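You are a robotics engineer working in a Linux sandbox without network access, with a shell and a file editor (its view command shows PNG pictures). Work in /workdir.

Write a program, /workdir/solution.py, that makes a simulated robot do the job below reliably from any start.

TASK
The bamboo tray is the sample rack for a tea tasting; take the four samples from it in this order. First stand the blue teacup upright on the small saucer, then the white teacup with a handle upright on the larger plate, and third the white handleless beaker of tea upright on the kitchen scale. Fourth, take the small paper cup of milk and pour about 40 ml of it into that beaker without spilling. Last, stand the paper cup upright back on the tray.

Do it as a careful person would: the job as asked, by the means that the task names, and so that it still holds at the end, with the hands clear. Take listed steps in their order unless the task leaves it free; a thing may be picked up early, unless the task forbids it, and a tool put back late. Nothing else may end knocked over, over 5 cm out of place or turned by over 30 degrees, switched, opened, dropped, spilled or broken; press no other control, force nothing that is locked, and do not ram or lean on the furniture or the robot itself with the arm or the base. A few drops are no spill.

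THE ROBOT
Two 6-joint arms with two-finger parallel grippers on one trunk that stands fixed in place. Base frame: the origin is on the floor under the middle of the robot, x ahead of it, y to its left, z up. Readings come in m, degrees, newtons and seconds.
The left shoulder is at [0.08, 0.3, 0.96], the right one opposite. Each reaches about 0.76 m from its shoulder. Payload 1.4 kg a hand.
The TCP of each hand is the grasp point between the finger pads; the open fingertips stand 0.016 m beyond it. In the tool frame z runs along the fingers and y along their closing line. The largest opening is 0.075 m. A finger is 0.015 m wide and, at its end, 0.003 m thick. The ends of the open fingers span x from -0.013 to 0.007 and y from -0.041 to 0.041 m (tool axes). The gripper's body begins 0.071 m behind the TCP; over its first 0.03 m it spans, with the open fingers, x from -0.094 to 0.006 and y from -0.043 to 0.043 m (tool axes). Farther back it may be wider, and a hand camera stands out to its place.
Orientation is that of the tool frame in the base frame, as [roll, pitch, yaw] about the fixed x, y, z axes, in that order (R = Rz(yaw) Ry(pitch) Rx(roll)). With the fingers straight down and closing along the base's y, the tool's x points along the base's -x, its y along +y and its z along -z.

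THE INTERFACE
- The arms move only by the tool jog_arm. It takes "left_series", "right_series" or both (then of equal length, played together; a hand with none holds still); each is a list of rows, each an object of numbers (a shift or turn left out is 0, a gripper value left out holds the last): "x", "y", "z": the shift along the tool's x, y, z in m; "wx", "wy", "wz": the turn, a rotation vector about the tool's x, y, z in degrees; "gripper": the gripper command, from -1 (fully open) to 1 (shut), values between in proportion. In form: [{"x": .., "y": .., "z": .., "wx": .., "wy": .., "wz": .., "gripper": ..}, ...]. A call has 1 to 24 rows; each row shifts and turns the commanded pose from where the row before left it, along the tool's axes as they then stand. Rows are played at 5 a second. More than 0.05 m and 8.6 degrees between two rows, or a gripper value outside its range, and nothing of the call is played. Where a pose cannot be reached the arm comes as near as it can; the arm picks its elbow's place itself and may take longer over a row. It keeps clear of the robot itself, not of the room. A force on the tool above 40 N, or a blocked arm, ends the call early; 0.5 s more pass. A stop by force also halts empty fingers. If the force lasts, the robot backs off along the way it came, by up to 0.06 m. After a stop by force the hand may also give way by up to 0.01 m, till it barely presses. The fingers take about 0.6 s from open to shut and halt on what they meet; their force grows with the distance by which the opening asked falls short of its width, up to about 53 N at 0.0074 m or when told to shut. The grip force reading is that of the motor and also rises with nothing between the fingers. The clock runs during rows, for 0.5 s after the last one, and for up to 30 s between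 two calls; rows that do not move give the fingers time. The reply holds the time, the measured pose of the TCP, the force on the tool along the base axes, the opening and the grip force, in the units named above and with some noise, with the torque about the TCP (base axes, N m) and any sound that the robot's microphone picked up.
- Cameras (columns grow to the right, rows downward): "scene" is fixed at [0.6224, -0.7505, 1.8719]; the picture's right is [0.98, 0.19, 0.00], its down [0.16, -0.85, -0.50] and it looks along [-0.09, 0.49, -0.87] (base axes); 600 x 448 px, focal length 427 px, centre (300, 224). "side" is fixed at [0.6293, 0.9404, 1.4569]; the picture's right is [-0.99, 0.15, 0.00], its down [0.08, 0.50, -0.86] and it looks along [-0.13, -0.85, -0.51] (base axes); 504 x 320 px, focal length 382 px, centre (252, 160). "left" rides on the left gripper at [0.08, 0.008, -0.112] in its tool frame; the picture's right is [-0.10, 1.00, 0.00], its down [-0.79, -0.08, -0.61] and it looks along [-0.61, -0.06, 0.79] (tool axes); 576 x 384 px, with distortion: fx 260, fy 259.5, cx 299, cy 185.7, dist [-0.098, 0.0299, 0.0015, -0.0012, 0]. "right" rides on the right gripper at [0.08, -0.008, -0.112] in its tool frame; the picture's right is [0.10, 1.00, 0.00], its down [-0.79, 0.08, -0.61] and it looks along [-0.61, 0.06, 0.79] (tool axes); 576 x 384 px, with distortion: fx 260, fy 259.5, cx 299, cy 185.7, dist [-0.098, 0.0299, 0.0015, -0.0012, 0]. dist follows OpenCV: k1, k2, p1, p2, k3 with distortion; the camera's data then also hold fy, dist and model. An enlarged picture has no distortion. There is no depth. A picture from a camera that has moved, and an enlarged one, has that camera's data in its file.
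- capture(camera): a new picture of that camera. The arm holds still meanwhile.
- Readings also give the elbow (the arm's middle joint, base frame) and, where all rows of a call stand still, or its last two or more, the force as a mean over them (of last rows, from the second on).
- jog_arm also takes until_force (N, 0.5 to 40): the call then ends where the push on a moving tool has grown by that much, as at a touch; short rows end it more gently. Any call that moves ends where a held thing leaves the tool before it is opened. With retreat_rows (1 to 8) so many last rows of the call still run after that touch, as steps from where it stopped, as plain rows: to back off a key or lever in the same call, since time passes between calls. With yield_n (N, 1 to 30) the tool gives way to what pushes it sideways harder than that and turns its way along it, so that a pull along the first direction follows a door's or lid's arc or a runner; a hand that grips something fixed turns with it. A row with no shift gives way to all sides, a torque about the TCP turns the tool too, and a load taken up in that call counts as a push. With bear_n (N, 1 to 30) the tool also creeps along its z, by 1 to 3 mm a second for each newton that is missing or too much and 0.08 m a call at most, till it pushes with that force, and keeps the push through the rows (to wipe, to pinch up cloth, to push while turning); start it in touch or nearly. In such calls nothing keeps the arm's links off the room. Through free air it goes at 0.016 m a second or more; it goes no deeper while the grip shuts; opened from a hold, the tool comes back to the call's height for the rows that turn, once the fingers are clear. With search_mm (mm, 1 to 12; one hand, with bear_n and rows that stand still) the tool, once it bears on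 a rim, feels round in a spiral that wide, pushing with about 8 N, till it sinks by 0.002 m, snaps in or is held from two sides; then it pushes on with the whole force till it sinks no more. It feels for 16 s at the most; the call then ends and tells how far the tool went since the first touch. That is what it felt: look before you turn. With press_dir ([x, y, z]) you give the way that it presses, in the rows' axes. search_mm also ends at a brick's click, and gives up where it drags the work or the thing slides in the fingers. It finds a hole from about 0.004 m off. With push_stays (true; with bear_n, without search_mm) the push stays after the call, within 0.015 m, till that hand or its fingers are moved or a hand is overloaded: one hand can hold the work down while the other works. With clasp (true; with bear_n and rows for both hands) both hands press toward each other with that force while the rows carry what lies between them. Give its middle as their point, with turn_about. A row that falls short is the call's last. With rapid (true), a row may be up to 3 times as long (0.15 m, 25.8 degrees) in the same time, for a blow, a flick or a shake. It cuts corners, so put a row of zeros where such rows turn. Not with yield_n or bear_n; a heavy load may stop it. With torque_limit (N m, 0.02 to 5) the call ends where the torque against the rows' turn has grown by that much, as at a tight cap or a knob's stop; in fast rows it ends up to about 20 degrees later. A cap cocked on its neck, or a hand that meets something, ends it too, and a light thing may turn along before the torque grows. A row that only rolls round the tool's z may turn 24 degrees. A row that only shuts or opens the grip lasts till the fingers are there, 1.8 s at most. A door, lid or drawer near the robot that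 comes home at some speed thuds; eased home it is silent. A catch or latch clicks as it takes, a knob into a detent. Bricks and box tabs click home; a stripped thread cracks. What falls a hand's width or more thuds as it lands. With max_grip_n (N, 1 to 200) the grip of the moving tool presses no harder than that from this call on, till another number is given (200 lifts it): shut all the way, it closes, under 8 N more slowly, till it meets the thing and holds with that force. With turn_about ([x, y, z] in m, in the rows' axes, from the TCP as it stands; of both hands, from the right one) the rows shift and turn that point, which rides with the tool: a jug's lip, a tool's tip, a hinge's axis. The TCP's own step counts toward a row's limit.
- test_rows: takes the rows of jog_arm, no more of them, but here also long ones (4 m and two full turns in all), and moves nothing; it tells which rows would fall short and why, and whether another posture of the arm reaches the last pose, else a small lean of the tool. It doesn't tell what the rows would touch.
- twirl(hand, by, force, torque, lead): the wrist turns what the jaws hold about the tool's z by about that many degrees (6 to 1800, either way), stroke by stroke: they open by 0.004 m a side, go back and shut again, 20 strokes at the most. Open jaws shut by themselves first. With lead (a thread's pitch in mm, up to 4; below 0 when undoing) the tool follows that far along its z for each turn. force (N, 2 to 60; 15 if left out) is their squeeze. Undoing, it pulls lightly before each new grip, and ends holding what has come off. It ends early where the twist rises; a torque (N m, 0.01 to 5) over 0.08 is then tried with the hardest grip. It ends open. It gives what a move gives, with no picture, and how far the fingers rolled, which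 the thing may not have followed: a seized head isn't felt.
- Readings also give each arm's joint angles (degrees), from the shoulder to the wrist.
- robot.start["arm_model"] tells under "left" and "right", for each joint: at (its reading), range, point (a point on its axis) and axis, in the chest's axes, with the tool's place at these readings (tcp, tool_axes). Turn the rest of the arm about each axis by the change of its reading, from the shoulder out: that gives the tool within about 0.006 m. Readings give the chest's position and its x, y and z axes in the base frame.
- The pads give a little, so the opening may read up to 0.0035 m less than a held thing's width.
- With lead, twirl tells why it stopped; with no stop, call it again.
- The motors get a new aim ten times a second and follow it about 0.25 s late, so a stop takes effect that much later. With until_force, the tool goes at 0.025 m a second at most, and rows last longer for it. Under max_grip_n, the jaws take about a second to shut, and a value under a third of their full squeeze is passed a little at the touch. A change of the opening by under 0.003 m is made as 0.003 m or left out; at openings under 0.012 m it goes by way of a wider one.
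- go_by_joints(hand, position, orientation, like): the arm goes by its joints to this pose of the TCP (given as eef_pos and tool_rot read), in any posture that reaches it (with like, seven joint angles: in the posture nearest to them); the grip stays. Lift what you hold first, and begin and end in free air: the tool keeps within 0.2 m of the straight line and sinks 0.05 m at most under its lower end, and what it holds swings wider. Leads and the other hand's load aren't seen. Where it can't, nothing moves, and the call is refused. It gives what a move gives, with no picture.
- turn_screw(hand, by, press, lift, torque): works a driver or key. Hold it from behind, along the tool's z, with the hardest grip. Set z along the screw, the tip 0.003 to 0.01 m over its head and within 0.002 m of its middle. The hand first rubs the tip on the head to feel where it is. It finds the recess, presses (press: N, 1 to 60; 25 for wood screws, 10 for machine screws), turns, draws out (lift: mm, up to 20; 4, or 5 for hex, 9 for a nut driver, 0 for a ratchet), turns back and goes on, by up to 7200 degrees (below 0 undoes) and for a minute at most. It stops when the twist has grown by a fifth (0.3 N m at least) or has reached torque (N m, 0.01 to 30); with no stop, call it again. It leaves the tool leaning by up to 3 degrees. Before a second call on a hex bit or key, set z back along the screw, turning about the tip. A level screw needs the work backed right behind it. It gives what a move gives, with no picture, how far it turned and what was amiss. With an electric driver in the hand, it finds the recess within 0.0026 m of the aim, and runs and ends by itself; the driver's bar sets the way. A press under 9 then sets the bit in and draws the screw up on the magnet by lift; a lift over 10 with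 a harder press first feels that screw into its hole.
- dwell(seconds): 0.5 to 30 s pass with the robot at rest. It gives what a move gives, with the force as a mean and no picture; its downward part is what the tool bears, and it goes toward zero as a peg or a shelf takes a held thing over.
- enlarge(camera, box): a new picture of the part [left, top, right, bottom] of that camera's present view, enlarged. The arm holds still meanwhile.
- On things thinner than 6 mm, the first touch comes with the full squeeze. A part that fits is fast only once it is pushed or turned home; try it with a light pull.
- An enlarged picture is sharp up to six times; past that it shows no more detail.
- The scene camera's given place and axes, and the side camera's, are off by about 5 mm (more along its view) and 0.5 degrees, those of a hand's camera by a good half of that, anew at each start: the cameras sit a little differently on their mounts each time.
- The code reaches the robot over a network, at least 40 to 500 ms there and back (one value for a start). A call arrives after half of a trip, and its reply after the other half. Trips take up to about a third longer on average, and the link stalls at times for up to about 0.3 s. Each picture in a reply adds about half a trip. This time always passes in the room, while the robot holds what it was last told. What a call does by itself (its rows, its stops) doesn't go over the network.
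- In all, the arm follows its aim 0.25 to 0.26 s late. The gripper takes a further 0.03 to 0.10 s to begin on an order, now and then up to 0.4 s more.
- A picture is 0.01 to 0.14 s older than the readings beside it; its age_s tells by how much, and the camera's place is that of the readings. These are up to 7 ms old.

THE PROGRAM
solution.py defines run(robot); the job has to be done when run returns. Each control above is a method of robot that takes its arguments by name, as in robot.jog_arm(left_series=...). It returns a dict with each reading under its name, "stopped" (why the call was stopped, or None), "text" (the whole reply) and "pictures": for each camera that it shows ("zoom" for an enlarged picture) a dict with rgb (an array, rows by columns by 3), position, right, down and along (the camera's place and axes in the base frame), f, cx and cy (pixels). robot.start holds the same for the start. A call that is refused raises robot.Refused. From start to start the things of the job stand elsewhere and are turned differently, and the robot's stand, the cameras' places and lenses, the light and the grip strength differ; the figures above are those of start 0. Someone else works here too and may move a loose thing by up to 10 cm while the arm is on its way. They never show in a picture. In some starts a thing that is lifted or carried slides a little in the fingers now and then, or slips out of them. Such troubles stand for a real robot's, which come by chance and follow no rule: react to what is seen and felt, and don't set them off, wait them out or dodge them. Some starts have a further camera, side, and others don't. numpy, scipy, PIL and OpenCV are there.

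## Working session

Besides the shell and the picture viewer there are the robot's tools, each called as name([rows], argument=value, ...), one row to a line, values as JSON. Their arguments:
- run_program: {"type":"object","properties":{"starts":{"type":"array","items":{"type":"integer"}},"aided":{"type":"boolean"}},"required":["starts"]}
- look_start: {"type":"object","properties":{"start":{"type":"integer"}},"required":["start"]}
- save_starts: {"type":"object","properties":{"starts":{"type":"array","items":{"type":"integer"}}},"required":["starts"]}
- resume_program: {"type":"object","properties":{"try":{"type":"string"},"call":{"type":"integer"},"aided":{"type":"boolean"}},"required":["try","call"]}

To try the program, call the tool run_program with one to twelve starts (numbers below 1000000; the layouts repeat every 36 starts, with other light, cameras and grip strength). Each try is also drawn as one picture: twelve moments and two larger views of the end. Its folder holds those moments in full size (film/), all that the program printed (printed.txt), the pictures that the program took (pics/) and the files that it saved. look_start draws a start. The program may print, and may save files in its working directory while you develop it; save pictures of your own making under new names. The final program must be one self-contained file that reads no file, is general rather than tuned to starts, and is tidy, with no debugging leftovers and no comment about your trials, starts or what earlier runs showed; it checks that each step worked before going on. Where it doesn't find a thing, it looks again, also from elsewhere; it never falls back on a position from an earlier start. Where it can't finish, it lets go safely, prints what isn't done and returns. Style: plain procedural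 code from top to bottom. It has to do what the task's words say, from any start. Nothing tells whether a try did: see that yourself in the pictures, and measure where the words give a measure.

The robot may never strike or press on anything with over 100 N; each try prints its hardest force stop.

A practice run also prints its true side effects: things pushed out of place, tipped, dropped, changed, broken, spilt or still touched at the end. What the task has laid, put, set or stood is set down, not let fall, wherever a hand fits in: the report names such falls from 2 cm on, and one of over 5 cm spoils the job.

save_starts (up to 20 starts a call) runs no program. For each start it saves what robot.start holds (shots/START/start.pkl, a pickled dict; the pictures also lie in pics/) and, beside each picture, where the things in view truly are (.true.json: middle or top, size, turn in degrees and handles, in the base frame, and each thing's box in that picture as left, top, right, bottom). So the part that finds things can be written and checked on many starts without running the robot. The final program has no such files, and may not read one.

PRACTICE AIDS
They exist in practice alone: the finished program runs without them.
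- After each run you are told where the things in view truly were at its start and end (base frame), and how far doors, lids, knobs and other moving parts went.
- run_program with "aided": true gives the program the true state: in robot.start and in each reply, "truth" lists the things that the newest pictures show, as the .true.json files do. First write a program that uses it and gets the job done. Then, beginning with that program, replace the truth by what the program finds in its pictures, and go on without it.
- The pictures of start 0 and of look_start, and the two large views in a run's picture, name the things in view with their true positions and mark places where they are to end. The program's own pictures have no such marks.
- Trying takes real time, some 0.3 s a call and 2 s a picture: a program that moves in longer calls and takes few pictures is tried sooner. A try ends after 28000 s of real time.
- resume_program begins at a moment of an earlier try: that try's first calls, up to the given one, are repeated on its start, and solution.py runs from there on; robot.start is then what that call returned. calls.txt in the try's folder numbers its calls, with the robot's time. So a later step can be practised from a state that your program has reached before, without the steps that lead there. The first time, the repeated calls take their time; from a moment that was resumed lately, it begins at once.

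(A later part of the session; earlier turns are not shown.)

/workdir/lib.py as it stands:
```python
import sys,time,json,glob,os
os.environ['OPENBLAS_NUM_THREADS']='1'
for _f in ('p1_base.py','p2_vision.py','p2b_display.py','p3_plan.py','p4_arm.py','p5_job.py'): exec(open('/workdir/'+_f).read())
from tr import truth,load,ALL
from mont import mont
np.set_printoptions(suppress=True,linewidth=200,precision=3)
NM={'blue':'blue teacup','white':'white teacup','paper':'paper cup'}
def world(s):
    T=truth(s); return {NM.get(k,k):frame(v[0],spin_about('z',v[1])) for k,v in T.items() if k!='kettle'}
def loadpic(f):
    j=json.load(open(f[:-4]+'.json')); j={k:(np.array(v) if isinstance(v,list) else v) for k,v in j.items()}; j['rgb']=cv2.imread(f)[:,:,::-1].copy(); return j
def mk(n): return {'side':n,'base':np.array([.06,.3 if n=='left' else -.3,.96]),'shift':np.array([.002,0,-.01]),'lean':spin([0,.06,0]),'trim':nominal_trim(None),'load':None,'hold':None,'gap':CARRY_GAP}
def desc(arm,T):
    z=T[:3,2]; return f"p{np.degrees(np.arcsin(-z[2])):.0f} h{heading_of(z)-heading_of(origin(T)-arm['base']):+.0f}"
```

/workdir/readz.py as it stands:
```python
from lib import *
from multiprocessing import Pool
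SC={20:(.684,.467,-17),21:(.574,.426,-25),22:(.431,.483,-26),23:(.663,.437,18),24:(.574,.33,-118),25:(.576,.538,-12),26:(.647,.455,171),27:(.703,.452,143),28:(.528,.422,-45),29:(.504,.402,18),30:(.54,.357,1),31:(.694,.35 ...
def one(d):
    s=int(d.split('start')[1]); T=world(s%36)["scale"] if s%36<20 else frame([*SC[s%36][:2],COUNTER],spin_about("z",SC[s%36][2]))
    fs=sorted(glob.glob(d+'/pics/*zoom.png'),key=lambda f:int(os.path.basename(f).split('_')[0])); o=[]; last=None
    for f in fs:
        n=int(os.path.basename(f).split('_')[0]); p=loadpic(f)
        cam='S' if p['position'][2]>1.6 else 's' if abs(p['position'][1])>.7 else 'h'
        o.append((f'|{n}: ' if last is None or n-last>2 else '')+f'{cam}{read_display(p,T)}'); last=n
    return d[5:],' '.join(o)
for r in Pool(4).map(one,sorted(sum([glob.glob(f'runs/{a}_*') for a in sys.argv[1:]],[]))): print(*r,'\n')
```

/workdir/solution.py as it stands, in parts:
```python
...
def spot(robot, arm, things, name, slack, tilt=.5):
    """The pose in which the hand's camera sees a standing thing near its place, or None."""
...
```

View /workdir/v/end0.png

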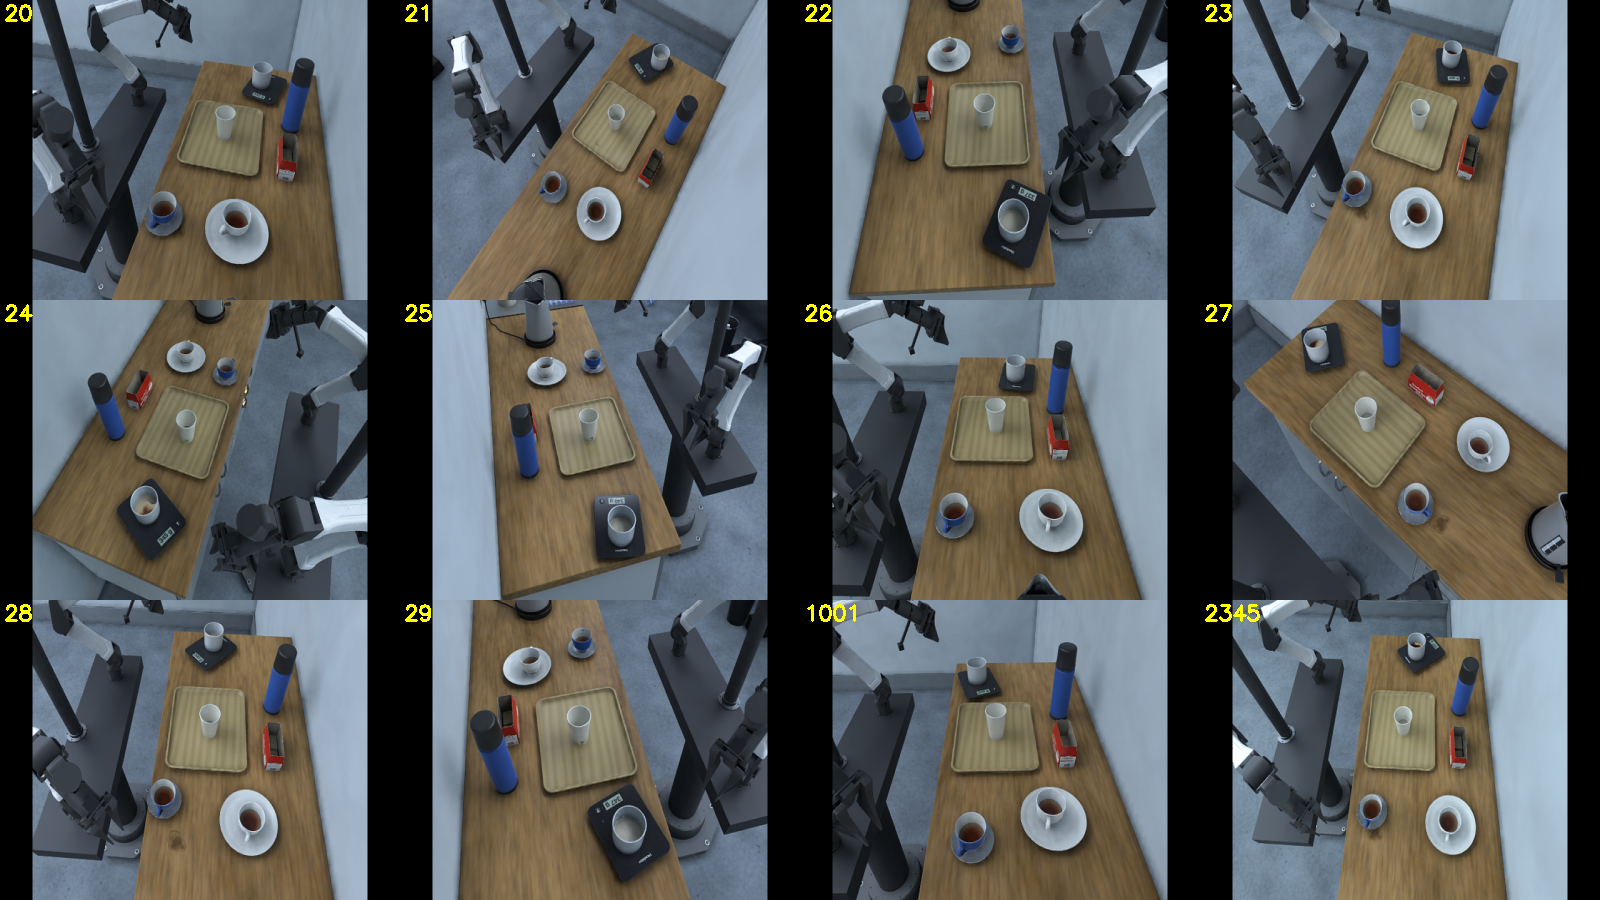

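View /workdir/v/end1.png

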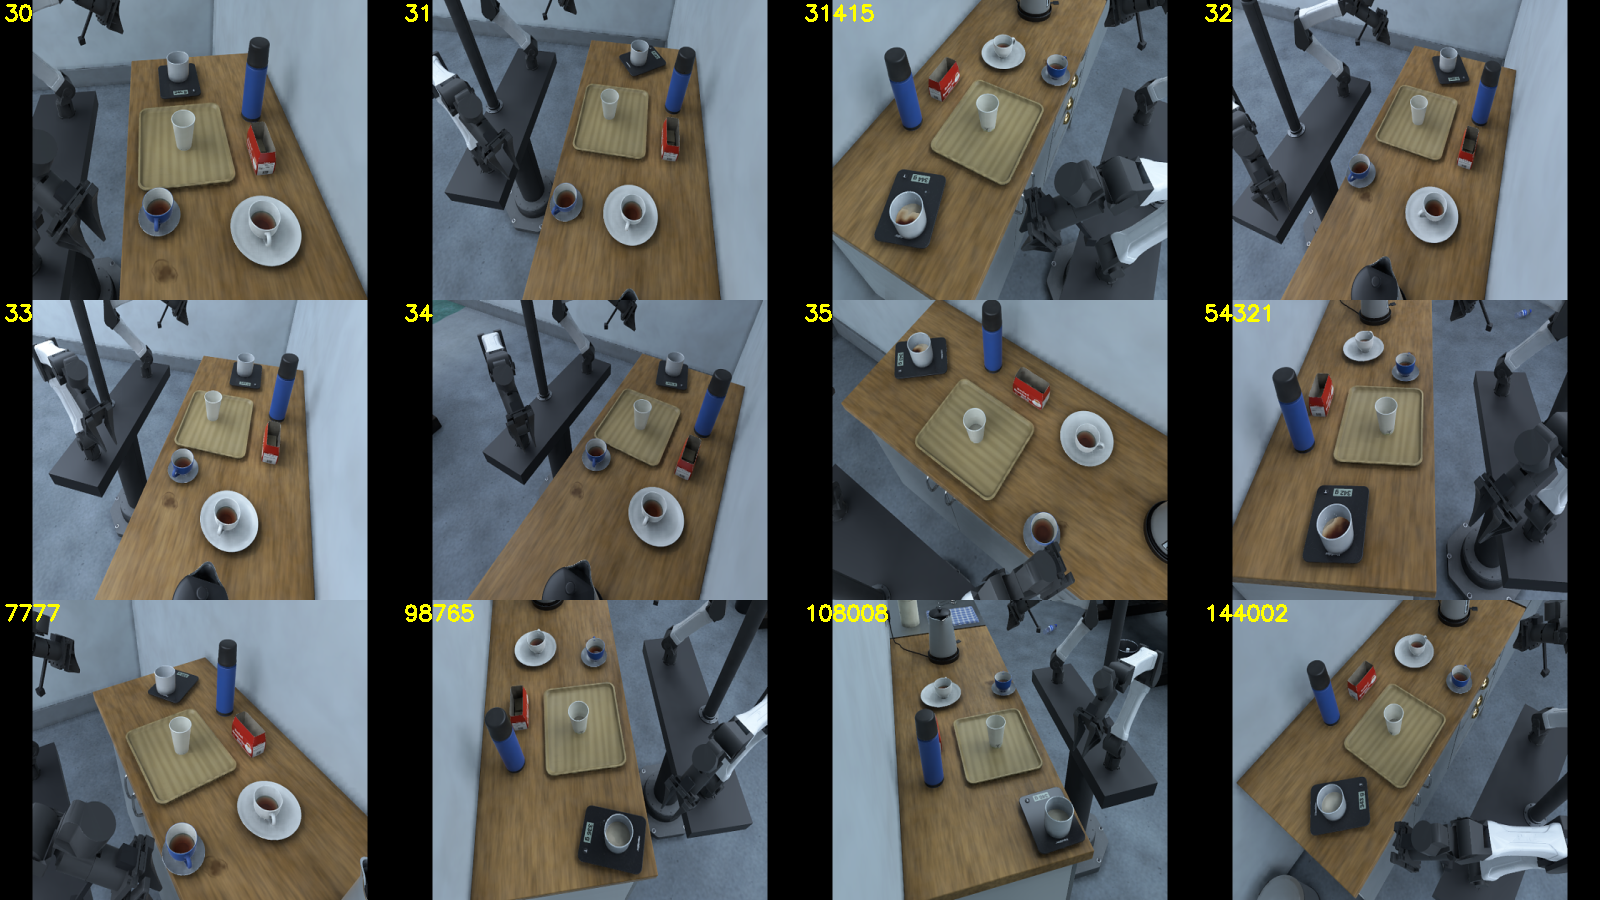

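View /workdir/v/end2.png

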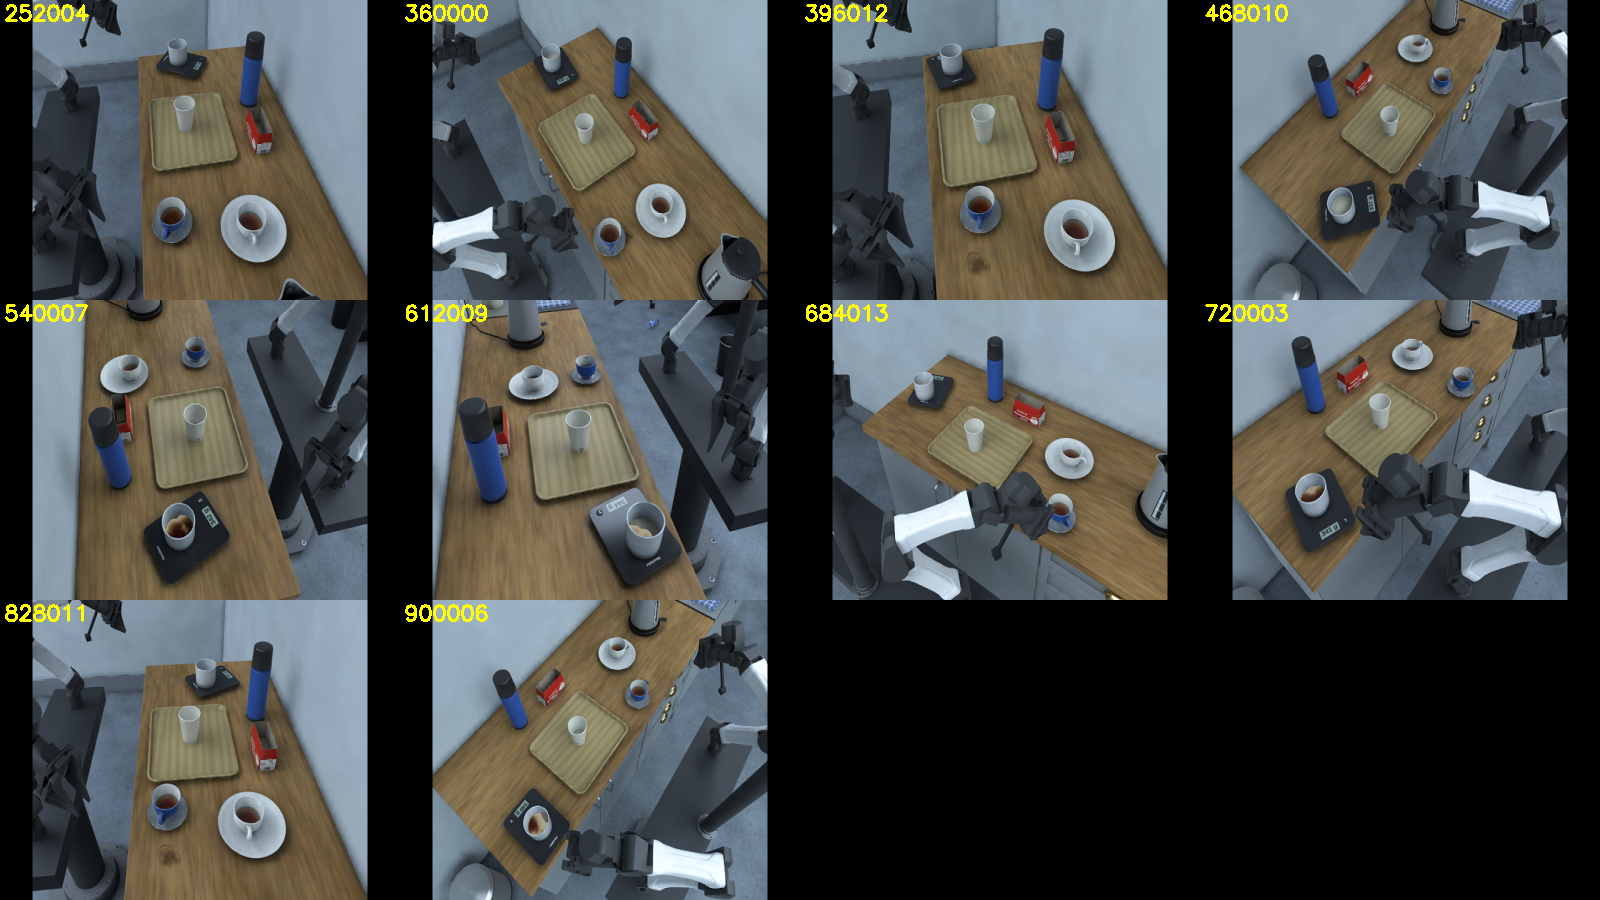

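```bash
cd /workdir && python - <<'EOF'
import glob,cv2,numpy as np
rows=[[],[]]
for d in ['029_start28','030_start30','030_start33','031_start828011']:
    fs=sorted(glob.glob(f'runs/{d}/film/*.png'))
    for r,f in zip(rows,(fs[0],fs[-1])):
        im=cv2.resize(cv2.imread(f),(360,270),interpolation=cv2.INTER_AREA); cv2.putText(im,d.split('start')[1]+' '+f.split('_')[-1][:-4],(4,20),0,.6,(0,255,255),2); r.append(im)
cv2.imwrite('v/spot.png',np.vstack([np.hstack(r) for r in rows]))
EOF
python readz.py 031 | grep -E "108008|144002|468010"
md5sum solution.py; grep -n -E "open\(|import |truth|pickle|imread|imwrite|np\.load" solution.py; awk 'length>120' solution.py | wc -l
```

```text
031_start108008 |293: S300 S300 S300 |369: SNone sNone SNone sNone SNone sNone SNone sNone SNone sNone |389: SNone sNone |453: S310 S310 S310 |547: SNone sNone SNone sNone |557: SNone sNone |626: S346 S346 S346 
031_start144002 |316: S300 S300 S300 |389: S300 S300 S300 SNone sNone SNone sNone SNone sNone SNone sNone |412: S318 S318 S318 |428: SNone sNone SNone sNone |438: S343 S343 |443: S343 
031_start468010 |287: S300 S300 S300 |359: S300 S300 S300 S300 S300 S300 SNone sNone SNone sNone |378: SNone sNone |385: S312 S312 S312 |403: SNone sNone SNone sNone |413: S337 |416: S337 S337 
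6270e16f8151f6406d162ea4452f2c48  solution.py
6:import cv2
7:import numpy as np
8:from scipy.ndimage import map_coordinates
9:from scipy.spatial.transform import Rotation
0
```

View /workdir/v/spot.png

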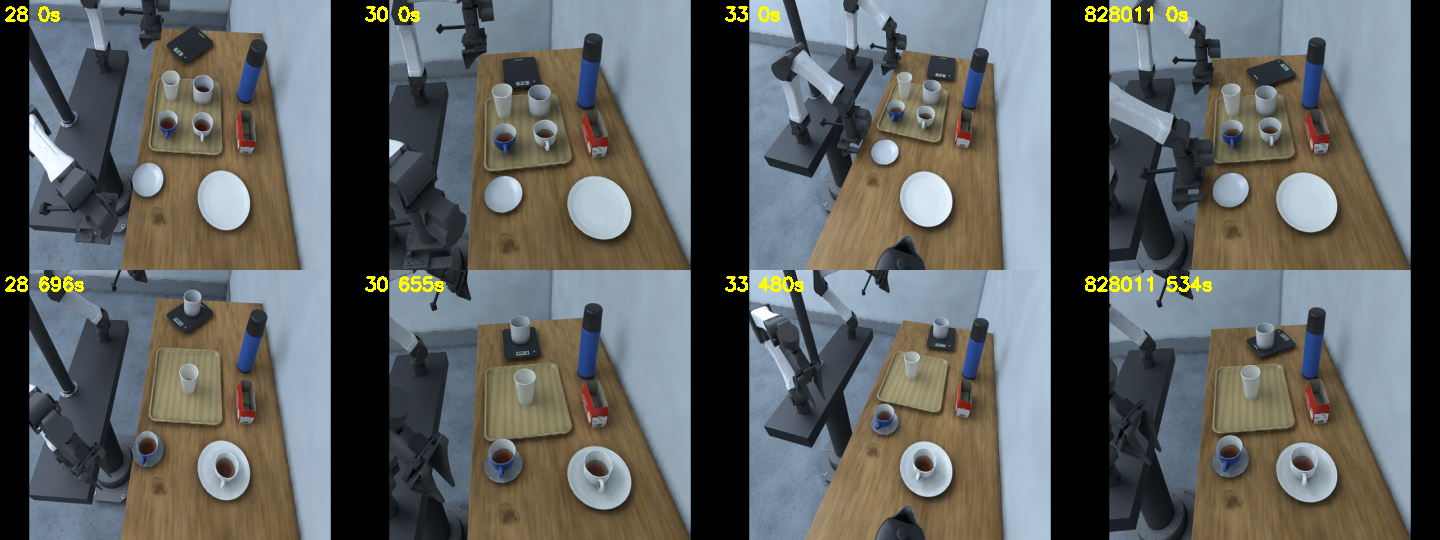

